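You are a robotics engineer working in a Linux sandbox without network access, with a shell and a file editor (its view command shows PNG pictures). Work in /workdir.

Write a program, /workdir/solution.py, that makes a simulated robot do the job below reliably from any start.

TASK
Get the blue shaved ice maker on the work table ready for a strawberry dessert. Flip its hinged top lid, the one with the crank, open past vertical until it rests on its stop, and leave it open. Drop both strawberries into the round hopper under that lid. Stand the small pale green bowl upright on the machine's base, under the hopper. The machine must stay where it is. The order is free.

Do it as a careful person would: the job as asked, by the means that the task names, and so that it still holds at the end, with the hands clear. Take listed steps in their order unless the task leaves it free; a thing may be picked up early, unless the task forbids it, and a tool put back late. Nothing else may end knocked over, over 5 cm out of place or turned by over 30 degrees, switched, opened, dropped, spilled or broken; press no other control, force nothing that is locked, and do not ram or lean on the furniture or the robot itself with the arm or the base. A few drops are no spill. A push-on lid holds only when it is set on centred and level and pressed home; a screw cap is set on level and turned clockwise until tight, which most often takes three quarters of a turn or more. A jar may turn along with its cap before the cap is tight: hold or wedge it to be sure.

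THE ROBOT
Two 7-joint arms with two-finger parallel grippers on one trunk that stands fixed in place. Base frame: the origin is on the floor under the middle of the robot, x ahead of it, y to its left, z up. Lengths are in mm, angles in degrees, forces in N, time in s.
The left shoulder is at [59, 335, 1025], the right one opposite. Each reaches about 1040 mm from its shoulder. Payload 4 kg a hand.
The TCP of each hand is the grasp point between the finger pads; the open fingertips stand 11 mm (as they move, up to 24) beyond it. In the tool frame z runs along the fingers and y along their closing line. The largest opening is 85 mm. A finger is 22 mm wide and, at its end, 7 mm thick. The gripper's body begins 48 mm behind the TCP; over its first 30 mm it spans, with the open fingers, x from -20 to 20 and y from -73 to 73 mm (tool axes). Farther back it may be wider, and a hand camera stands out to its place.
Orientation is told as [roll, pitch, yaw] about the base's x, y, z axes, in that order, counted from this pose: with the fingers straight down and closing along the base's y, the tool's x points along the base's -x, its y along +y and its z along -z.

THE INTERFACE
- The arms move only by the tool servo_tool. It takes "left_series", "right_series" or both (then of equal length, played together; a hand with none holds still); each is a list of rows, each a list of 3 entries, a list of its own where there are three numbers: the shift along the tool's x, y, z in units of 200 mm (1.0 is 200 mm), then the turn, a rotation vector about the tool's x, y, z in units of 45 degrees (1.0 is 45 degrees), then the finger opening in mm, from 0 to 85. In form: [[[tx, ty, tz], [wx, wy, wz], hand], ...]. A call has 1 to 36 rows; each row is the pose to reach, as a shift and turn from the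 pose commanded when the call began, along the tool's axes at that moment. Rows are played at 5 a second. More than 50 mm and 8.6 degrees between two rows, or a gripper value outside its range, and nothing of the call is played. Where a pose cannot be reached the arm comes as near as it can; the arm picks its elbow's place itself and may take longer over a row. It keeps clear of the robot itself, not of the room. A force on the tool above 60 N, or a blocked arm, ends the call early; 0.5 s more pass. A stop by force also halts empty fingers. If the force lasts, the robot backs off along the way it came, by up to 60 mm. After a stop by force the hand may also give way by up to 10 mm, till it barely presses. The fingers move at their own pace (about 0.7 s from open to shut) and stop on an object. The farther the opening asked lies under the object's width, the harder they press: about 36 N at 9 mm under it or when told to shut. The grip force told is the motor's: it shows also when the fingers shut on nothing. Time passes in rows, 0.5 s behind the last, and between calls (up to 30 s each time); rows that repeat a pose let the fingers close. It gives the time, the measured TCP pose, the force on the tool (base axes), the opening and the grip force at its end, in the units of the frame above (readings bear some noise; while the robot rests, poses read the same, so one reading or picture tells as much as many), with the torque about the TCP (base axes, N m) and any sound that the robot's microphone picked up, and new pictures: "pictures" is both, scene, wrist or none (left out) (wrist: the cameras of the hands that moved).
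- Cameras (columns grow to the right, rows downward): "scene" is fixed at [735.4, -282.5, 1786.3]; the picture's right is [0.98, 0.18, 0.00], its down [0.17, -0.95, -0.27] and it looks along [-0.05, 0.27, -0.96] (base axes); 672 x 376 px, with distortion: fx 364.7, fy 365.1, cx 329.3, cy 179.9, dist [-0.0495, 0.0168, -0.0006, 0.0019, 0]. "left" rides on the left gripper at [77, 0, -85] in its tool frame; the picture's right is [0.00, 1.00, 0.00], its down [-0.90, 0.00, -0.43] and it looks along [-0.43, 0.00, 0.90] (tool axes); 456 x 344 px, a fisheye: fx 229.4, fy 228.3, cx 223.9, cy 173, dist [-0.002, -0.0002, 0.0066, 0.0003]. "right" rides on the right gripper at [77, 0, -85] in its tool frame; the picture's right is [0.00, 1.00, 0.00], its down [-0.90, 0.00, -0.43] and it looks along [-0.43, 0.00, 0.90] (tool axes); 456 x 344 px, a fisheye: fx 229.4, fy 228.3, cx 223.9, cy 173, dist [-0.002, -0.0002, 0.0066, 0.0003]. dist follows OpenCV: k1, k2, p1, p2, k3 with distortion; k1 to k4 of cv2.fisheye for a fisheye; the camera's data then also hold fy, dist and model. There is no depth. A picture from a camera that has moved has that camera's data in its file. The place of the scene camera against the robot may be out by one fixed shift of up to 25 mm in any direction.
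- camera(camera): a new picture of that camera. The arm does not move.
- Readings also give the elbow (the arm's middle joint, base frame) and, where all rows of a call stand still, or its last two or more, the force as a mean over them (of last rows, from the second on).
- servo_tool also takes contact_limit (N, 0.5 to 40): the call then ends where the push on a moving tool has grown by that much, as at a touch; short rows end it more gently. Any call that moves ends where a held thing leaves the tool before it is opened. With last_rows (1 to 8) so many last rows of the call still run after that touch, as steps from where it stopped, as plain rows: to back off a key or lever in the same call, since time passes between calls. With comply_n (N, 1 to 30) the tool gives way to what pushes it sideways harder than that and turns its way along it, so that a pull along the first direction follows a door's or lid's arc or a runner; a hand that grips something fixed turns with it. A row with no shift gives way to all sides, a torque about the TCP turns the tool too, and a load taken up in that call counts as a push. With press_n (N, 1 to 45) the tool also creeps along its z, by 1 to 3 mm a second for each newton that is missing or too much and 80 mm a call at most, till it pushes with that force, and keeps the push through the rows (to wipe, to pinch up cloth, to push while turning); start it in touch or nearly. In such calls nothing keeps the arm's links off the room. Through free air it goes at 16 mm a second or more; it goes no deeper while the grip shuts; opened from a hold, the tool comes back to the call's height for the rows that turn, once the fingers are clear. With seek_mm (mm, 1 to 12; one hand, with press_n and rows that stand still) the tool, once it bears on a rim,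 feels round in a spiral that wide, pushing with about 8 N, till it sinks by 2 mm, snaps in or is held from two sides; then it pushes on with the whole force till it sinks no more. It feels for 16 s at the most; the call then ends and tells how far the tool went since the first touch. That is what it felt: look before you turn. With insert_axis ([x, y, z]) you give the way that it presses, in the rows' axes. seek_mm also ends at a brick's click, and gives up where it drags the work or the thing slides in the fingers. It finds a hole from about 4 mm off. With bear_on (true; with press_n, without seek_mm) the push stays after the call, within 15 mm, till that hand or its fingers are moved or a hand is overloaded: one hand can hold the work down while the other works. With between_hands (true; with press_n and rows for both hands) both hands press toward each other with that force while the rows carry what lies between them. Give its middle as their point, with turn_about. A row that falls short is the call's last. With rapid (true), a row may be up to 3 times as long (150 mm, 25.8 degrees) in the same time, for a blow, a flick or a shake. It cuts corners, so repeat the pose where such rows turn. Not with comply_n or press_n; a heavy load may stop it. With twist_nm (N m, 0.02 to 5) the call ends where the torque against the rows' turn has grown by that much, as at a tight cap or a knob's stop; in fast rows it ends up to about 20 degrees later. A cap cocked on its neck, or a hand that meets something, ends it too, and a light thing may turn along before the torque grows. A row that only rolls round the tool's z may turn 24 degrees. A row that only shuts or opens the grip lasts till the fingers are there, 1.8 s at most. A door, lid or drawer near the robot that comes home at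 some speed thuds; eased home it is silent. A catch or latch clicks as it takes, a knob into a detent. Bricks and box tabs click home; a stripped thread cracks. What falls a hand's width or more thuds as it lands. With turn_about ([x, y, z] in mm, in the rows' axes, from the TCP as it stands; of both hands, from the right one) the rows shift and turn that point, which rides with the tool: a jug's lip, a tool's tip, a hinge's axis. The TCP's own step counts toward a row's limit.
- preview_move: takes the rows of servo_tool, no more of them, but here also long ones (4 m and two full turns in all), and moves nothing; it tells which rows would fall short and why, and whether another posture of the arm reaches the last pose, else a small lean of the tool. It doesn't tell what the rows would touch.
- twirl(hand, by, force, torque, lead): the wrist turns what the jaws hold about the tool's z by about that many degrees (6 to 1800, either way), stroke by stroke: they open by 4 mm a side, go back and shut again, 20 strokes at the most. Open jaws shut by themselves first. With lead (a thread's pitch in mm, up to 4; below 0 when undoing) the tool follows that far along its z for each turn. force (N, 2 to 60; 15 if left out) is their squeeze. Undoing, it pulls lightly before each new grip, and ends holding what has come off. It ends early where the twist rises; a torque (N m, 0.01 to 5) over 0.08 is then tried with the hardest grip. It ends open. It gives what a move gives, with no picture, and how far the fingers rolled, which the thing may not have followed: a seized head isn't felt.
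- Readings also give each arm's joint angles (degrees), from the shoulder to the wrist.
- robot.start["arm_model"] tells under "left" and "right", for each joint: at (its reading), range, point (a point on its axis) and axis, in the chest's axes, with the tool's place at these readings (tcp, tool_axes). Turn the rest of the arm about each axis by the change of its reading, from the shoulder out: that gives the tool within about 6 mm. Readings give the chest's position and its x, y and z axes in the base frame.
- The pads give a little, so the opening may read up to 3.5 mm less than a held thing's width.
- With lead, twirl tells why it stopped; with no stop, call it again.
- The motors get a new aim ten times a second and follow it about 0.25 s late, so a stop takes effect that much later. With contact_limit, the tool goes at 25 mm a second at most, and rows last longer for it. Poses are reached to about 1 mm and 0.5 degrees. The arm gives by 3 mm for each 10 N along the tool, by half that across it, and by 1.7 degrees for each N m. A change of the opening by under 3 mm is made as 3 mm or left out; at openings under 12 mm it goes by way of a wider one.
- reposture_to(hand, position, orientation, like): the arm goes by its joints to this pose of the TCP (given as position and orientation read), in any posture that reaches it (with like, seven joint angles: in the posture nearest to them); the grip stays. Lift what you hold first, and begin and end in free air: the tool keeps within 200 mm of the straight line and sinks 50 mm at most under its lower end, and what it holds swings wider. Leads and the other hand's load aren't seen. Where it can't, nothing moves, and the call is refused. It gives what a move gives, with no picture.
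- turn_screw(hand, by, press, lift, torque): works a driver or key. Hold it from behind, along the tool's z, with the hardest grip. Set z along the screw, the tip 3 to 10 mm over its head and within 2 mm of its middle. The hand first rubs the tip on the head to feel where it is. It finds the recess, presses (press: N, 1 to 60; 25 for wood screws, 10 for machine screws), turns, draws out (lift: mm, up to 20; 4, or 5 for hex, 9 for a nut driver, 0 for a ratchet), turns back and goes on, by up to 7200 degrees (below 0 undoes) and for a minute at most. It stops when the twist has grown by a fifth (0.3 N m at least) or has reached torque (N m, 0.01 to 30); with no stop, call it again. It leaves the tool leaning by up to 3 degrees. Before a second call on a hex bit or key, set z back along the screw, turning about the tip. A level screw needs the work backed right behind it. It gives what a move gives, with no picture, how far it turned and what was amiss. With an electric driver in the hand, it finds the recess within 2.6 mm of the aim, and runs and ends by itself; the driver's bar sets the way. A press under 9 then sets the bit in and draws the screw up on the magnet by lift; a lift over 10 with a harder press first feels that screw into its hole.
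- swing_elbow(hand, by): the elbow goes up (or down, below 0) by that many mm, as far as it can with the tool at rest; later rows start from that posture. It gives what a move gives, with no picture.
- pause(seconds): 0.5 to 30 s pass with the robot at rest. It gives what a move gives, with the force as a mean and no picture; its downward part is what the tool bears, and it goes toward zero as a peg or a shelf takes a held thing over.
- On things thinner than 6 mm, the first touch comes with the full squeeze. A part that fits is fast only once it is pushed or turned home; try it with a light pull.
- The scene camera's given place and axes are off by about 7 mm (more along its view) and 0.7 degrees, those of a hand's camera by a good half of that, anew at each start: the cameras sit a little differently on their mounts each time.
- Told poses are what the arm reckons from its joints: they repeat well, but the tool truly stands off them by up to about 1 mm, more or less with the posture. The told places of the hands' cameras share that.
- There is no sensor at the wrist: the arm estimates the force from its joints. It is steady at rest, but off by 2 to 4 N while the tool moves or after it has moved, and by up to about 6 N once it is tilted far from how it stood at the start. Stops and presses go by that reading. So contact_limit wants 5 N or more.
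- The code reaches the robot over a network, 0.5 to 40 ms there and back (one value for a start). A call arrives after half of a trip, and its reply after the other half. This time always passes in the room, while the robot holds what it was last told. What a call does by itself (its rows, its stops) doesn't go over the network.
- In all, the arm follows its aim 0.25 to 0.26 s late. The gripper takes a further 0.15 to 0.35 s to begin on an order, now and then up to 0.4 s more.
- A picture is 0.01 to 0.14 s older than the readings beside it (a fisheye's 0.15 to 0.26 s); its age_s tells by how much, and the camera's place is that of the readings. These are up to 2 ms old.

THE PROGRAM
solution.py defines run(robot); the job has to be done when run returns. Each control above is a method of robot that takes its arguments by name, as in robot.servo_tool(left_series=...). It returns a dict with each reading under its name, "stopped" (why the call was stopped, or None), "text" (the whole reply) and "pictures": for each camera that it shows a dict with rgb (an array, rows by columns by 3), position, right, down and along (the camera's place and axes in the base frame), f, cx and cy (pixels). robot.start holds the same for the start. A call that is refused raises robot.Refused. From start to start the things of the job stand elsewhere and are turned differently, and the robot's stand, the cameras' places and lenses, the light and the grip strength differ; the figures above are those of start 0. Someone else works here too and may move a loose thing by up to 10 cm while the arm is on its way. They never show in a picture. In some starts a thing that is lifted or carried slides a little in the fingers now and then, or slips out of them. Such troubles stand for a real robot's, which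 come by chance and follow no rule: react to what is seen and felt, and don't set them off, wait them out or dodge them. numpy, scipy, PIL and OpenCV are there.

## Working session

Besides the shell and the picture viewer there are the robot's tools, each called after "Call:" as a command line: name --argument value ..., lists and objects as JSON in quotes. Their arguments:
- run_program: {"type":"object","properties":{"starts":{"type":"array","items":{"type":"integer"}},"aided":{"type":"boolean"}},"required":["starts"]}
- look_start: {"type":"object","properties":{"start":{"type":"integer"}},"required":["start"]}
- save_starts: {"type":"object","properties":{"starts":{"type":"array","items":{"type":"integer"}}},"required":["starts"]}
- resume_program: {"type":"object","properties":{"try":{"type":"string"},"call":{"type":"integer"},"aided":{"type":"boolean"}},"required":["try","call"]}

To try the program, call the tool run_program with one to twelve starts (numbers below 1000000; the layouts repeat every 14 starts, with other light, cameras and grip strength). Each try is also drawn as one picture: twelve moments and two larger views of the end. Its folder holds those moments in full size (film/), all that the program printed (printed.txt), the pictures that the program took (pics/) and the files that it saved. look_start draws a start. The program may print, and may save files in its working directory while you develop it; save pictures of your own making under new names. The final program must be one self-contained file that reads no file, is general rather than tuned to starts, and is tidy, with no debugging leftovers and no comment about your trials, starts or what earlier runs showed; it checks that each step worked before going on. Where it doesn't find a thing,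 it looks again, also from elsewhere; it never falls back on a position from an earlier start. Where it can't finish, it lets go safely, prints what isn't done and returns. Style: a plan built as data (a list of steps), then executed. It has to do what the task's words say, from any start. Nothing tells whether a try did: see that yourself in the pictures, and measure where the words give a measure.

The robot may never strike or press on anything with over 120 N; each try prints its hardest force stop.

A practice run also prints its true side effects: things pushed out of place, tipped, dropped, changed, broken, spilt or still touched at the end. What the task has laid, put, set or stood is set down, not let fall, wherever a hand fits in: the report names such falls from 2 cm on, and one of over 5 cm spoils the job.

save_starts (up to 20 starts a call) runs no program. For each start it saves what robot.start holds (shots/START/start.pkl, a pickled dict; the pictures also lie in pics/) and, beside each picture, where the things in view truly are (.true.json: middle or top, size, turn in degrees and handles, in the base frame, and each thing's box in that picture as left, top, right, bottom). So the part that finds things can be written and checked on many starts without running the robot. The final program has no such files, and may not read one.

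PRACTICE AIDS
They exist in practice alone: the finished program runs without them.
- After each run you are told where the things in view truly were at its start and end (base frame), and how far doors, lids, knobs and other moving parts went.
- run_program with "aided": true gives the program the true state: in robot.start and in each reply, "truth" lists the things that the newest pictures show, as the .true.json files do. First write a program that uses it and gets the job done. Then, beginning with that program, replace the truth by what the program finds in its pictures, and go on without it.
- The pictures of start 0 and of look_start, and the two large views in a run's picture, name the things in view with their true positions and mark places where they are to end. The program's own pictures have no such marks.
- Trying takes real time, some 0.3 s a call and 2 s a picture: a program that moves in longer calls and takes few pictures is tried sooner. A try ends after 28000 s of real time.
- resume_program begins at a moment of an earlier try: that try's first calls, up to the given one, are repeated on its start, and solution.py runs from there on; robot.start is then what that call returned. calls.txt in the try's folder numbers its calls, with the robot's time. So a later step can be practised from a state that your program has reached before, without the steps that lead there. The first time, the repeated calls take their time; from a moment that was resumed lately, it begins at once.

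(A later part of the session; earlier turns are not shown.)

```bash
cd /workdir; cat src/c_arm.py; cat src/x_world0.py
```

```text
# ---------------------------------------------------------------- arms

FINGERS_DOWN = np.diag([-1.0, 1.0, -1.0])
WRIST_LENGTH = 309.5
LONGEST_REACH = 724.0
BRISK, STEADY, GENTLE = (40, 7.5), (18, 4.5), (5, 2.5)
DETOURS = [(0, 0, 0), (0, 0, 70), (-70, 0, 70), (0, 0, 210), (-120, 0, 210), (-200, 0, 120), (0, 0, 340)]


class Chain:
    """The kinematics of one arm."""

    def __init__(self, start, side):
        model = start["arm_model"][side]
        chest = axes(start["chest position"], *start["chest axes"])
        self.zero = np.array(model["at"])
        self.limits = np.array(model["range"])
        self.points = carry(chest, np.array(model["point"]))
        self.axes = unit(np.array(model["axis"]) @ chest[:3, :3].T)
        self.tool = chest @ axes(model["tcp"], *model["tool_axes"])
        self.shoulder = self.points[1]

    def forward(self, joints):
        """The tool's pose, and a point and the axis of each joint."""
        pose, points, directions = np.eye(4), [], []
        for point, axis, angle in zip(self.points, self.axes, joints - self.zero):
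            points.append(carry(pose, point))
            directions.append(pose[:3, :3] @ axis)
            pose = pose @ turn(axis, angle, about=point)
        return pose @ self.tool, np.array(points), np.array(directions)

    def reaches(self, pose):
        wrist = carry(pose, -WRIST_LENGTH * Z)
        return 290 < np.linalg.norm(wrist - self.shoulder) < LONGEST_REACH

    def follow(self, joints, goals):
        """The joints after a glide through the goals, or None if it strains the arm or drops its elbow."""
        for goal in trace(self.forward(joints)[0], goals, 20, 5):
            before = joints
            for _ in range(3):
                pose, points, directions = self.forward(joints)
                error = np.r_[(goal[:3, 3] - pose[:3, 3]) / 300,
                              Rotation.from_matrix(goal[:3, :3] @ pose[:3, :3].T).as_rotvec()]
                jacobian = np.r_[np.cross(directions, pose[:3, 3] - points).T / 300, directions.T]
                step = jacobian.T @ np.linalg.solve(jacobian @ jacobian.T + 2e-4 * np.eye(6), error)
                joints = joints + np.degrees(step)
            if (np.abs(error).max() > 0.01 or np.abs(joints - before).max() > 25
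                    or beyond(joints, *self.limits.T).max() > -8 or abs(joints[2]) > 65
                    or points[3, 2] < TABLE_Z + 280):
                return None
        return joints


class Arm:
    """One arm: its readings, its moves and the planning of them among known obstacles."""

    def __init__(self, robot, side, world):
        self.robot, self.side, self.world = robot, side, world
        self.chain = Chain(robot.start, side)
        self.mount = np.eye(4)
        self.opening = 85.0
        self.load = np.empty((0, 3))
        self.read(robot.start)
        self.aim = self.pose
        self.homes = [np.array([0.0, 18.0, 0.0, 118.0, 0.0, bend, 0.0]) for bend in (35.0, -40.0)]

    def read(self, reply):
        self.pose = shift(reply[f"{self.side}_position"])
        spin = Rotation.from_euler("xyz", reply[f"{self.side}_orientation"], degrees=True)
        self.pose[:3, :3] = spin.as_matrix() @ FINGERS_DOWN
        self.joints = np.array(reply[f"{self.side}_joint angles"])
        self.gap = reply[f"{self.side}_finger_gap"]

    def play(self, poses, openings, touch=None):
        """Sends poses as rows. Returns why the arm stopped early, or None."""
        options = {} if touch is None else {"contact_limit": touch}
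        for first in range(0, len(poses), 36):
            rows = []
            for pose, opening in zip(poses[first:first + 36], openings[first:]):
                offset, spin = difference(self.aim, pose)
                rows.append([(offset / 200).tolist(), (spin / 45).tolist(), float(opening)])
            reply = self.robot.servo_tool(**{f"{self.side}_series": rows}, **options)
            self.read(reply)
            self.aim, self.opening = poses[first + len(rows) - 1], rows[-1][2]
            if reply["stopped"] or distance(self.aim, self.pose) > 6:
                self.aim = self.pose
                return reply["stopped"] or "it fell short"
        offset, spin = difference(self.aim, self.pose)
        self.aim = self.aim @ displace(offset / 2, spin / 2)
        return None

    def feel(self, *goals, pace=GENTLE, touch=None):
        """Glides straight through the goals. Returns why the arm stopped early, or None."""
        poses = trace(self.aim, goals, *pace) + [goals[-1]]
        return self.play(poses, [self.opening] * len(poses), touch)

    def glide(self, *goals, pace=BRISK, touch=None):
        stop = self.feel(*goals, pace=pace, touch=touch)
        if stop:
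            raise Trouble(f"the {self.side} arm stopped: {stop}")

    def grip(self, opening, rows=1):
        """Moves the fingers to an opening over so many rows and lets them arrive."""
        openings = list(np.linspace(self.opening, opening, rows + 1)[1:]) + [opening] * 5
        self.play([self.aim] * len(openings), openings)

    def look(self):
        self.read(self.robot.pause(seconds=0.5))
        picture = self.robot.camera(camera=self.side)["pictures"][self.side]
        return View(picture, self.mount, [carry(self.pose, part) for part in hand_parts(self.gap)])

    def is_clear(self, start, goals, margin=15.0):
        """Whether a glide keeps the margin, or what is left of it at either end, from all obstacles."""
        points = np.r_[hand_points(self.opening), self.load]
        rooms = [self.world.room(carry(pose, points)) for pose in [start] + trace(start, goals, 12, 5)]
        return min(rooms) >= min(margin, rooms[0] - 1, rooms[-1] - 1)

    def route(self, start, joints, goal, then=()):
        """The shortest clear way to a goal after which the arm can still do the glide 'then', or None."""
        ways = [[shift(out) @ start, shift(back) @ goal, goal] for out in DETOURS for back in DETOURS]
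        ways.sort(key=lambda way: sum(distance(a, b) for a, b in zip([start] + way, way)))
        clear = (way for way in ways if all(map(self.chain.reaches, way[1:])) and self.is_clear(start, way))
        for way in itertools.islice(clear, 3):
            if self.chain.follow(joints, way + list(then)) is not None:
                return way
        return None

    def travel(self, goal, then=(), pace=BRISK):
        """Goes to a goal, by way of a home posture if need be. Returns False if there is no way."""
        if not all(map(self.chain.reaches, [goal, *then])):
            return False
        way = self.route(self.aim, self.joints, goal, then)
        for home in self.homes:
            if way is None:
                way = self.route(self.chain.forward(home)[0], home, goal, then)
                if way is not None:
                    self.go_home()
                    self.take_posture(home)
        if way is not None:
            self.glide(*way, pace=pace)
        return way is not None

    def take_posture(self, joints):
        if np.abs(self.joints - joints).max() < 3:
            return
        pose = self.chain.forward(joints)[0]
        orientation = Rotation.from_matrix(pose[:3, :3] @ FINGERS_DOWN).as_euler("xyz", degrees=True)
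        reply = self.robot.reposture_to(hand=self.side, position=pose[:3, 3].tolist(),
                                        orientation=orientation.tolist(), like=joints.tolist())
        self.read(reply)
        self.aim = self.pose
        if reply["stopped"]:
            raise Trouble(f"the {self.side} arm stopped: {reply['stopped']}")

    def go_home(self):
        """Draws the wrist back to where the hand can swing freely, and takes the first home posture."""
        station = self.chain.forward(self.homes[0])[1][5]
        wrist = carry(self.aim, -WRIST_LENGTH * Z)
        if self.world.room(wrist[None]) < WRIST_LENGTH + 110:
            goal = shift(station - wrist) @ self.aim
            ways = ([shift(out) @ self.aim, goal] for out in DETOURS)
            way = next((way for way in ways if self.is_clear(self.aim, way)), None)
            if way is None:
                raise Trouble(f"the {self.side} hand has no clear way back")
            self.feel(*way, pace=BRISK)
        self.take_posture(self.homes[0])


class View:
    def __init__(self,*a): pass
class World:
    def __init__(self):
        self.machine=None; self.lid=0.; self.berries=[]; self.bowl=None
    def room(self,points,table=True):
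        gaps=[points[:,2].min()-TABLE_Z if table else np.inf]
        if self.machine is not None:
            local=carry(inverse(self.machine),points); top=carry(lid_swing(-self.lid),local)
            gaps+=[body_shape(local).min(),lid_shape(top).min(),crank_shape(top).min()]
        return min(gaps)
def rim_grasp(lean,flare=BOWL_FLARE,depth=19.):
    wall=shift(0,-(BOWL_RADIUS-2),BOWL_HEIGHT)@turn(X,flare)
    tool=pointing(0,lean); corner=carry(tool,np.array([-11,0,fingertip(3)]))
    return wall@shift(-0.9*corner[0],0,-depth-corner[2])@tool
def camera_pose(eye,target,up):
    along=unit(np.array(target,float)-eye); right=unit(np.cross(along,up))
    return axes(eye,right,np.cross(along,right),along)@inverse(axes((77,0,-85),Y,unit(np.array([-.9027,0,-.4302])),unit(np.array([-.4302,0,.9027]))))
def run(robot):
    np.set_printoptions(precision=1,suppress=True,linewidth=200)
    W=World(); R=Arm(robot,'right',W); L=Arm(robot,'left',W)
    T={}
    for t in robot.start['truth']: T.setdefault(t['name'],[]).append(t)
    W.machine=M=shift(np.array(T['ice hopper lid'][0]['pivot'])-HINGE)
    def st(a,n):
        d=robot.pause(seconds=0.5); print(n,'t',d['time'],'pos',a.pose[:3,3],'err',round(distance(a.pose,a.aim),1),'gap',a.gap,'grip',d[a.side+'_grip_force'],'F',d[a.side+'_mean force'],'J',a.joints.round())
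    def tr(c,*names):
        for t in robot.camera(camera=c)['truth']:
            if any(n in t['name'] for n in names): print('    ',t['name'],t.get('centre'),t.get('now',t.get('tilt')),t.get('yaw',''))
    def near(c,name,b):
        P=[np.r_[t['centre'][:2],b[2]] for t in robot.camera(camera=c)['truth'] if t['name']==name]
        return min(P,key=lambda p:np.linalg.norm(p-b)) if P else b
    R.go_home(); L.go_home(); st(R,'home'); st(L,'home')
    for a,views in ((L,[((-120,60,420),(0,0,130),Z),((-200,10,330),(0,0,120),Z-Y),((-130,180,340),(0,0,120),Z+X+Y)]),(R,[((-70,-30,440),(0,0,140),X),((-130,-170,350),(0,0,120),Z+X),((-220,-70,310),(0,0,130),-Y+.3*Z)])):
        for v in views:
            ok=a.travel(M@camera_pose(*v)); st(a,f'view {ok}')
            if ok: a.look()
        if a is L: a.go_home()
    g=24
    cage=shift(-10,-63,TAB_UNDERSIDE+4)@pointing(0,90)@turn(Z,90); lift=shift(0,0,g/2-4)@cage
    print(cage.round(2))
    arc=[M@lid_swing(a)@lift for a in np.linspace(0,96.5,33)]
    R.grip(g)
    print(R.travel(M@shift(-90,0,0)@cage,[M@cage]+arc)); R.look()
    R.glide(M@cage,touch=6); R.glide(*arc,pace=STEADY); st(R,'lid'); tr('right','lid','maker')
    for a in (92,):
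        R.glide(M@lid_swing(a)@lift,pace=GENTLE); st(R,f'lid {a}'); tr('right','lid','maker')
    R.glide(shift(-90,0,0)@R.aim); W.lid=95
    for v in [((-150,30,420),(0,50,240),Z)]:
        print(R.travel(M@camera_pose(*v))); R.look()
    R.go_home()
    for k,b in enumerate(T['strawberry']):
       b=np.r_[b['centre'][:2],TABLE_Z+BERRY_WAIST]; L.grip(50)
       for att in range(3):
        for tilt,head in sorted(itertools.product(range(10,61,5),range(-40,41,10)),key=lambda c:c[0]+abs(c[1])*.3):
            m=(BERRY_WAIST-2.5)/(np.cos(np.radians(tilt))+np.sin(np.radians(tilt)))
            G=shift(b)@pointing(head,tilt)@shift(11-m,0,m-fingertip(26)); hov=G@shift(0,0,-70)
            if L.chain.reaches(G) and W.room(carry(G,hand_points(50)),False)>8 and L.travel(hov,[G]): break
        print('grasp',tilt,head); L.look(); tr('left','straw'); n=near('left','strawberry',b)
        if np.linalg.norm(n-b)>5: b=n; print('MOVED'); continue
        L.glide(G,touch=6); L.look(); n=near('left','strawberry',b)
        if np.linalg.norm(n-b)>5: b=n; print('MOVED late'); L.glide(hov); continue
        break
       L.grip(31); L.grip((24.5,22)[k]); st(L,'closed')
       try:
        L.glide(shift(0,0,40)@G,pace=STEADY); L.look(); st(L,'lifted')
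        held=carry(inverse(G),b)
        D=M@shift(10,-8,215)@pointing(0,60)@shift(-held)
        print(L.travel(shift(-40,0,30)@D,[D],pace=STEADY)); L.look(); L.glide(D,pace=GENTLE); st(L,'drop'); tr('left','straw'); L.grip(38); L.glide(shift(-40,0,30)@D); L.look()
        print(L.travel(M@camera_pose((-40,-5,430),(70,-5,270),Z))); L.look(); tr('left','straw','maker','lid')
       except Trouble as e: print('TROUBLE',e); st(L,'trouble'); tr('scene','straw')
    L.go_home()
    B=shift(T['small side bowl'][0]['centre'][:2]+[TABLE_Z]); R.grip(30); grasp=rim_grasp(35)
    for att in range(3):
      for az in (15,5,-5,-15,-25,-35,-45,-55):
        G=B@turn(Z,az)@grasp; hov=G@shift(-25,0,-80)
        if R.travel(hov,[G]): break
      print('az',az); R.look(); n=near('right','small side bowl',B[:3,3])
      if np.linalg.norm(n-B[:3,3])<5: break
      B=shift(n); print('MOVED',n)
    R.glide(G@shift(0,0,-35),G,touch=6); R.look(); R.grip(0); st(R,'closed'); tr('right','side bowl')
    R.glide(shift(0,0,12)@G,pace=GENTLE); st(R,'lifted'); tr('right','side bowl')
    P=M@shift(0,-18,BASE_TOP)@turn(Z,15)@turn(X,13,about=(0,-BOWL_FOOT,0))@grasp
    print('room',W.room(carry(shift(0,0,6)@P,hand_points(3))),W.room(carry(P,hand_points(30))))
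    R.glide(shift(0,-130,6)@P,pace=STEADY); tr('right','side bowl'); st(R,'front')
    R.glide(shift(0,0,6)@P,touch=6); tr('right','side bowl'); print(R.feel(shift(0,0,-3)@P,pace=(1.5,1),touch=5)); st(R,'down'); print(R.pose[:3,3]-P[:3,3]);tr('right','side bowl')
    R.grip(30,6); tr('right','side bowl'); R.glide(R.aim@shift(0,0,-70),touch=6); tr('right','side bowl','maker')
    print(R.travel(M@camera_pose((-70,-210,170),(0,-15,40),Z+X))); R.grip(85); R.look()
    R.go_home()
```

```bash
cd /workdir; cat dev.py fitdims.py mont.py
```

```text
import json,glob,numpy as np
from PIL import Image
exec(open('src/a_geometry.py').read()); exec(open('src/b_vision.py').read())
np.set_printoptions(precision=2,suppress=True,linewidth=200)
def pic(path):
    c=json.load(open(path.replace('.png','.json'))); c['rgb']=np.array(Image.open(path).convert('RGB')); return c
def view(path,gap=85,mount=np.eye(4)):
    c=pic(path)
    if 'scene' in path: return View(c)
    tool=axes(*(c[k] for k in ('position','right','down','along')))@inverse(CAMERA_ON_TOOL)
    return View(c,mount,[carry(tool,p) for p in hand_parts(gap)])
RUNS={'runs/005_start0':(880,-50),'runs/006_start1':(830,-100),'runs/006_start4':(880,-50),'runs/006_start7':(780,0),'runs/006_start10':(880,-100)}
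def pics(run,side): return sorted(glob.glob(f'{run}/pics/*_{side}.png'))[1:]
from dev import *
from scipy.optimize import least_squares
names=dict(bx=80,by0=-85,by1=85,bf=3.5,px0=61,px1=77,py0=6,py1=74,pf=3.5,dx=77,dy0=-50,dy1=74,dz0=124,dz1=138,df=3.5,hr=47.5,hz=200,kx=20,ky=68,kz=202,lr=47,lz0=202,lz1=218,lf=4,tx=15,ty=-67)
def shapes(v):
    d=type('D',(),dict(zip(names,v)))
    def body(p):
        m=np.stack([np.abs(p[...,0]),p[...,1],p[...,2]],-1)
        return np.minimum.reduce([block(p,(-d.bx,d.bx),(d.by0,d.by1),(0,12),d.bf),block(m,(d.px0,d.px1),(d.py0,d.py1),(0,130),d.pf),block(p,(-d.dx,d.dx),(d.dy0,d.dy1),(d.dz0,d.dz1),d.df),drum(p,(-np.inf,d.hr),(130,d.hz)),block(p,(-d.kx,d.kx),(48,d.ky),(130,d.kz))])
    def lid(p): return np.minimum(drum(p,(-np.inf,d.lr),(d.lz0,d.lz1),d.lf),block(p,(-d.tx,d.tx),(d.ty,-40),(203,211),2))
    return body,lid
O=[];cams=[]
def add(run,side,fs,xy,lid=0,gap=85):
    M=shift(*xy,710)
    if (run,side) not in cams: cams.append((run,side))
    for f in fs:
        v=view(f,gap)
        for k,(col,c,r) in enumerate((('blue',(0,0,105),170),('white',(0,-8,210),80))):
            F=M@lid_swing(lid) if k else M
            O.append((k,cams.index((run,side)),v.pose,F,v.outline(col,None,F,c,r)))
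for run,xy in RUNS.items():
    for side in ('left','right'): add(run,side,pics(run,side)[:3],xy)
    if '10' not in run: add(run,'right',pics(run,'right')[-1:],xy,95)
add('runs/003_start3','right',pics('runs/003_start3','right')[:6],(780,0))
x0=np.r_[list(names.values()),np.zeros(6*len(cams))]; n=len(names); sig=np.r_[[4]*n,[3,3,3,.3,.3,.3]*len(cams)]; x=x0.copy()
def into(x,o): m=x[n+6*o[1]:][:6]; return inverse(o[3])@o[2]@displace(m[:3],m[3:])@inverse(o[2])
for it,w in enumerate((10,6,4,3,2.5,2.5,2,2,2,2)):
    sig[:n]=.01 if it<4 else 3
    S=shapes(x[:n]); D=[graze(o[4]._replace(shape=S[o[0]]),into(x,o)) for o in O]
    def miss(x):
        S=shapes(x[:n]); return np.concatenate([S[o[0]](carry(into(x,o),o[4].eye+d[:,None]*o[4].rays))/(d*o[4].pixel) for o,d in zip(O,D)])
    m=miss(x); J=np.transpose([(miss(x+.02*e)-m)/.02 for e in np.eye(len(x))]); Wt=J.T*np.maximum(1-(m/w)**2,0)**2/3
    H=Wt@J+np.diag(sig**-2.); x=x-np.linalg.solve(H,Wt@m+(x-x0)*sig**-2.); print(w,(abs(m)<1.2).mean(),np.std(m[abs(m)<1.2]))
sd=np.sqrt(np.diag(np.linalg.inv(H)))
print({k:(round(float(v),1),round(float(s),1)) for k,v,s in zip(names,x,sd)})
for i,c in enumerate(cams): print(c,x[n+6*i:][:6])
import pickle; pickle.dump({c:x[n+6*i:][:6] for i,c in enumerate(cams)},open('mounts.pkl','wb'))
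ims={}
S=shapes(x[:n]); allf=[]
for run,xy in RUNS.items():
    for side in ('left','right'): allf+=pics(run,side)[:3]
    if '10' not in run: allf+=pics(run,'right')[-1:]
for i in (0,2,10,11,12,13):
    f=allf[i]; v=view(f); im=pic(f)['rgb'].copy(); im[~v.free]//=2; im[~v.free]+=40; im=cv2.resize(im,None,fx=2,fy=2,interpolation=cv2.INTER_CUBIC)
    for o in O[2*i:2*i+2]:
        ol=o[4]._replace(shape=S[o[0]]); d=graze(ol,into(x,o)); m=ol.shape(carry(into(x,o),ol.eye+d[:,None]*ol.rays))/(d*ol.pixel)
        for uv,mm in zip(v.project(ol.eye+ol.rays*100),m):
            cv2.circle(im,tuple(np.round(uv*2+.5).astype(int).tolist()),1,(0,255,0) if abs(mm)<1.2 else (255,0,0) if mm>0 else (255,0,255),-1)
    ims[i]=im[70:620,170:770]
I=list(ims.values()); Image.fromarray(np.concatenate([np.concatenate(I[:3],1),np.concatenate(I[3:],1)])).save('pics/m.png')
import sys
from PIL import Image
out,cols,sc=sys.argv[1],int(sys.argv[2]),float(sys.argv[3]); fs=sys.argv[4:]
ims=[Image.open(f).convert('RGB') for f in fs]
ims=[i.resize((int(i.width*sc),int(i.height*sc)),Image.BICUBIC) for i in ims]
w=max(i.width for i in ims);h=max(i.height for i in ims)
W=Image.new('RGB',(w*cols,h*((len(ims)+cols-1)//cols)))
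for k,i in enumerate(ims): W.paste(i,(w*(k%cols),h*(k//cols)))
W.save(out)
```

```bash
cd /workdir; for r in runs/005_start0 runs/006_start1 runs/006_start10; do echo $r; ls $r $r/pics | tr '\n' ' '; echo; done; cat runs/006_start1/printed.txt | cut -c1-200 | head -70; cat shots/1/pics/000_scene.true.json | head -c 2500
```

```text
runs/005_start0
runs/005_start0: calls.txt film film.png pics printed.txt solution.py  runs/005_start0/pics: 000_left.json 000_left.png 000_right.json 000_right.png 000_scene.json 000_scene.png 011_left.json 011_left.png 016_left.json 016_left.png 021_left.json 021_left.png 029_right.json 029_right.png 033_right.json 033_right.png 039_right.json 039_right.png 044_right.json 044_right.png 050_right.json 050_right.png 053_right.json 053_right.png 056_right.json 056_right.png 060_right.json 060_right.png 063_right.json 063_right.png 066_right.json 066_right.png 070_right.json 070_right.png 073_right.json 073_right.png 078_right.json 078_right.png 086_left.json 086_left.png 089_left.json 089_left.png 095_left.json 095_left.png 099_left.json 099_left.png 106_left.json 106_left.png 109_left.json 109_left.png 110_left.json 110_left.png 115_left.json 115_left.png 118_left.json 118_left.png 124_left.json 124_left.png 128_left.json 128_left.png 135_left.json 135_left.png 138_left.json 138_left.png 139_left.json 139_left.png 146_right.json 146_right.png 150_right.json 150_right.png 153_right.json 153_right.png 156_right.json 156_right.png 158_right.json 158_right.png 162_right.json 162_right.png 165_right.json 165_right.png 167_right.json 167_right.png 169_right.json 169_right.png 178_right.json 178_right.png 
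runs/006_start1
runs/006_start1: calls.txt film film.png pics printed.txt solution.py  runs/006_start1/pics: 000_left.json 000_left.png 000_right.json 000_right.png 000_scene.json 000_scene.png 011_left.json 011_left.png 016_left.json 016_left.png 021_left.json 021_left.png 029_right.json 029_right.png 033_right.json 033_right.png 038_right.json 038_right.png 043_right.json 043_right.png 049_right.json 049_right.png 052_right.json 052_right.png 057_right.json 057_right.png 065_left.json 065_left.png 066_left.json 066_left.png 067_left.json 067_left.png 071_left.json 071_left.png 072_left.json 072_left.png 079_left.json 079_left.png 084_left.json 084_left.png 087_left.json 087_left.png 092_left.json 092_left.png 095_left.json 095_left.png 096_left.json 096_left.png 101_left.json 101_left.png 102_left.json 102_left.png 103_left.json 103_left.png 107_left.json 107_left.png 108_left.json 108_left.png 115_left.json 115_left.png 121_left.json 121_left.png 124_left.json 124_left.png 129_left.json 129_left.png 132_left.json 132_left.png 133_left.json 133_left.png 140_right.json 140_right.png 141_right.json 141_right.png 145_right.json 145_right.png 148_right.json 148_right.png 151_right.json 151_right.png 153_right.json 153_right.png 157_right.json 157_right.png 160_right.json 160_right.png 162_right.json 162_right.png 164_right.json 164_right.png 173_right.json 173_right.png 
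runs/006_start10
runs/006_start10: calls.txt film film.png pics printed.txt solution.py  runs/006_start10/pics: 000_left.json 000_left.png 000_right.json 000_right.png 000_scene.json 000_scene.png 011_left.json 011_left.png 016_left.json 016_left.png 021_left.json 021_left.png 029_right.json 029_right.png 033_right.json 033_right.png 038_right.json 038_right.png 043_right.json 043_right.png 049_right.json 049_right.png 052_right.json 052_right.png 057_right.json 057_right.png 065_left.json 065_left.png 066_left.json 066_left.png 067_left.json 067_left.png 071_left.json 071_left.png 072_left.json 072_left.png 079_left.json 079_left.png 084_left.json 084_left.png 087_left.json 087_left.png 092_left.json 092_left.png 095_left.json 095_left.png 096_left.json 096_left.png 101_left.json 101_left.png 102_left.json 102_left.png 103_left.json 103_left.png 107_left.json 107_left.png 108_left.json 108_left.png 115_left.json 115_left.png 120_left.json 120_left.png 123_left.json 123_left.png 128_left.json 128_left.png 131_left.json 131_left.png 132_left.json 132_left.png 139_right.json 139_right.png 140_right.json 140_right.png 144_right.json 144_right.png 145_right.json 145_right.png 148_right.json 148_right.png 151_right.json 151_right.png 155_right.json 155_right.png 157_right.json 157_right.png 161_right.json 161_right.png 164_right.json 164_right.png 166_right.json 166_right.png 
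home t 17.5 pos [ 456.6 -329.1  892.7] err 0.0 gap 85.1 grip 0.2 F [-1.31, 0.29, 0.49] J [  1.  18.   1. 118.  -0.  35.   1.]
home t 18.5 pos [456.6 328.9 892.9] err 0.0 gap 85.1 grip 0.0 F [1.08, 0.01, 0.85] J [  1.  18.   1. 118.  -0.  35.   0.]
view True t 23.1 pos [ 725.7  -47.2 1017. ] err 0.7 gap 85.1 grip 0.1 F [-0.88, 1.79, 0.93] J [ 32.  36.   2.  82.  10.  12. -13.]
view True t 27.5 pos [693.3 -66.6 946.9] err 0.2 gap 85.1 grip 0.0 F [-0.38, -0.33, 0.63] J [ 56.  45.  33. 100.  17. -23.   1.]
view True t 33.3 pos [715.8   6.1 964.3] err 0.2 gap 85.1 grip 0.1 F [-0.72, 0.29, -0.6] J [ 24.  38.  -3. 100.  -5. -16. -45.]
view True t 45.9 pos [ 752.9 -119.  1037.2] err 0.6 gap 85.1 grip 0.1 F [-0.18, 1.29, -0.91] J [ 24.  34.   8.  74.   6.  34. -26.]
view True t 50.4 pos [ 718.8 -214.6  962.5] err 0.7 gap 85.1 grip 0.0 F [-0.93, 2.0, 0.32] J [-42.  56. -59. 106.  22. -12.   8.]
view True t 55.8 pos [ 681.1 -112.6  951.1] err 0.2 gap 85.1 grip 0.1 F [-0.52, 1.32, -0.61] J [  8.  48. -47. 101. -71. -69. -13.]
[[ -0.  -0.   1. -10.]
 [ -1.  -0.  -0. -63.]
 [  0.  -1.  -0. 207.]
 [  0.   0.   0.   1.]]
True
lid t 75.6 pos [ 819.8  -18.7 1033.7] err 0.8 gap 24.3 grip 1.2 F [-0.18, 0.7, 0.22] J [ 32.  54.  -4.  85. -41. -59.  34.]
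     ice hopper lid [830.0, -29.0, 974.0] 95.0 
     shaved ice maker [830.0, -99.0, 811.0] 0 0.0
lid 92 t 77.8 pos [ 819.9  -26.1 1033.9] err 0.5 gap 24.3 grip 0.0 F [-0.28, 3.03, -0.28] J [ 31.  54.  -5.  86. -40. -60.  30.]
     ice hopper lid [830.0, -30.0, 974.0] 95.0 
     shaved ice maker [830.0, -100.0, 810.0] 0 0.0
True
grasp 35 0
     strawberry [902.0, 63.0, 725.0] 0 172.0
     strawberry [941.0, 381.0, 725.0] 0 -72.0
closed t 104.8 pos [896.1  62.9 738.1] err 0.1 gap 25.9 grip 3.3 F [-0.63, 0.9, -0.67] J [ 25.  80.  14.  29.   3.  39. -28.]
lifted t 108.2 pos [895.7  62.8 778.1] err 0.3 gap 25.9 grip 3.3 F [-1.59, 2.0, -2.3] J [ 25.  76.  13.  31.   3.  41. -27.]
True
drop t 120.6 pos [ 826.9 -107.9  937. ] err 0.4 gap 25.3 grip 2.1 F [-1.45, 0.45, -1.16] J [ 56.  67.  44.  52.   8.  24. -59.]
     strawberry [838.0, -108.0, 928.0] 25 160.0
     strawberry [941.0, 381.0, 725.0] 0 -72.0
True
     ice hopper lid [830.0, -30.0, 974.0] 95.0 
     strawberry [826.0, -115.0, 867.0] 80 124.0
     strawberry [941.0, 381.0, 725.0] 0 -72.0
     shaved ice maker [830.0, -100.0, 810.0] 0 0.0
grasp 30 0
     strawberry [826.0, -115.0, 867.0] 80 124.0
     strawberry [941.0, 381.0, 725.0] 0 -72.0
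closed t 147.1 pos [936.3 380.6 738.6] err 0.1 gap 24.3 grip 6.9 F [1.15, 0.13, 1.57] J [-5. 83. -3. 21.  0. 47.  5.]
lifted t 150.5 pos [936.1 380.7 777.5] err 0.3 gap 24.3 grip 6.3 F [-0.43, 0.72, -0.49] J [-4. 80. -3. 20.  1. 50.  4.]
True
drop t 166.5 pos [ 827.7 -107.6  937.1] err 0.2 gap 24.0 grip 5.9 F [-1.65, 1.25, -0.12] J [ 58.  69.  50.  51.  -2.  24. -53.]
     strawberry [826.0, -115.0, 867.0] 80 124.0
     strawberry [839.0, -108.0, 928.0] 30 -71.0
True
     ice hopper lid [830.0, -30.0, 974.0] 95.0 
     strawberry [826.0, -115.0, 867.0] 80 124.0
     strawberry [848.0, -84.0, 867.0] 80 -35.0
     shaved ice maker [830.0, -100.0, 810.0] 0 0.0
az 15
closed t 194.8 pos [ 820.5 -389.2  758.2] err 0.1 gap 5.1 grip 37.3 F [0.91, 0.74, 1.96] J [-30.  74. -29.  54. -19.  40.  44.]
     small side bowl [815.0, -340.0, 732.0] 4 -36.0
lifted t 197.2 pos [ 820.5 -389.2  770.9] err 0.3 gap 5.1 grip 38.1 F [0.13, 1.94, 0.38] J [-30.  73. -29.  54. -19.  42.  44.]
     small side bowl [814.0, -340.0, 744.0] 4 -36.0
room 17.207073197799588 7.089671582421261
     small side bowl [833.0, -251.0, 750.0] 14 -33.0
front t 199.9 pos [ 841.4 -306.9  768.2] err 0.2 gap 4.5 grip 37.2 F [-1.05, 2.2, -0.5] J [-26.  79. -32.  46. -24.  48.  39.]
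     small side bowl [832.0, -121.0, 751.0] 14 -33.0
stopped in row 7 (right hand): the force on the tool changed by as much as was asked; the commanded pose now lies on the row's line, as far along as the tool got
down t 208.7 pos [ 841.7 -177.2  764.7] err 0.0 gap 4.5 grip 37.1 F [-0.55, 1.91, 1.85] J [-17.  77. -34.  54. -26.  35.  36.]
[ 0.5 -0.3  2.2]
     small side bowl [832.0, -121.0, 748.0] 15 -32.0
     small side bowl [829.0, -118.0, 743.0] 0 -29.0
     small side bowl [829.0, -118.0, 743.0] 0 -29.0
     shaved ice maker [830.0, -100.0, 810.0] 0 0.0
True
{"time_s": 0.0, "things": [{"name": "ice hopper lid", "centre": [830.0, -103.0, 920.0], "handles": [[830.0, -158.0, 917.0]], "moves": "turns", "axis": [-1.0, 0.0, 0.0], "pivot": [830.0, -42.0, 914.0], "now": -0.0, "shut_open": [0.0, 95.0], "box": [249, 231, 288, 264]}, {"name": "strawberry", "centre": [902.0, 63.0, 725.0], "size": [28.0, 28.0, 30.0], "yaw": 172.0, "tilt": 0, "foot_top_z": [710.0, 740.0], "box": [319, 277, 327, 285]}, {"name": "strawberry", "centre": [941.0, 381.0, 725.0], "size": [28.0, 28.0, 30.0], "yaw": -72.0, "tilt": 0, "foot_top_z": [710.0, 740.0], "box": [411, 306, 419, 315]}, {"name": "small side bowl", "centre": [812.0, -340.0, 731.0], "size": [97.0, 97.0, 42.0], "yaw": -32.0, "tilt": 0, "foot_top_z": [710.0, 752.0], "box": [197, 218, 226, 246]}, {"name": "shaved ice stand", "top": [830.0, -120.0, 722.0], "size": [116.0, 116.0], "yaw": 0.0}]}
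```

```bash
cd /workdir; python mont.py pics/m.png 6 0.62 $(ls runs/006_start1/pics/*.png | grep -v scene | tail -n +3); ls runs/006_start1/pics/*.png | grep -v scene | tail -n +3
```

```text
runs/006_start1/pics/011_left.png
runs/006_start1/pics/016_left.png
runs/006_start1/pics/021_left.png
runs/006_start1/pics/029_right.png
runs/006_start1/pics/033_right.png
runs/006_start1/pics/038_right.png
runs/006_start1/pics/043_right.png
runs/006_start1/pics/049_right.png
runs/006_start1/pics/052_right.png
runs/006_start1/pics/057_right.png
runs/006_start1/pics/065_left.png
runs/006_start1/pics/066_left.png
runs/006_start1/pics/067_left.png
runs/006_start1/pics/071_left.png
runs/006_start1/pics/072_left.png
runs/006_start1/pics/079_left.png
runs/006_start1/pics/084_left.png
runs/006_start1/pics/087_left.png
runs/006_start1/pics/092_left.png
runs/006_start1/pics/095_left.png
runs/006_start1/pics/096_left.png
runs/006_start1/pics/101_left.png
runs/006_start1/pics/102_left.png
runs/006_start1/pics/103_left.png
runs/006_start1/pics/107_left.png
runs/006_start1/pics/108_left.png
runs/006_start1/pics/115_left.png
runs/006_start1/pics/121_left.png
runs/006_start1/pics/124_left.png
runs/006_start1/pics/129_left.png
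runs/006_start1/pics/132_left.png
runs/006_start1/pics/133_left.png
runs/006_start1/pics/140_right.png
runs/006_start1/pics/141_right.png
runs/006_start1/pics/145_right.png
runs/006_start1/pics/148_right.png
runs/006_start1/pics/151_right.png
runs/006_start1/pics/153_right.png
runs/006_start1/pics/157_right.png
runs/006_start1/pics/160_right.png
runs/006_start1/pics/162_right.png
runs/006_start1/pics/164_right.png
runs/006_start1/pics/173_right.png
```

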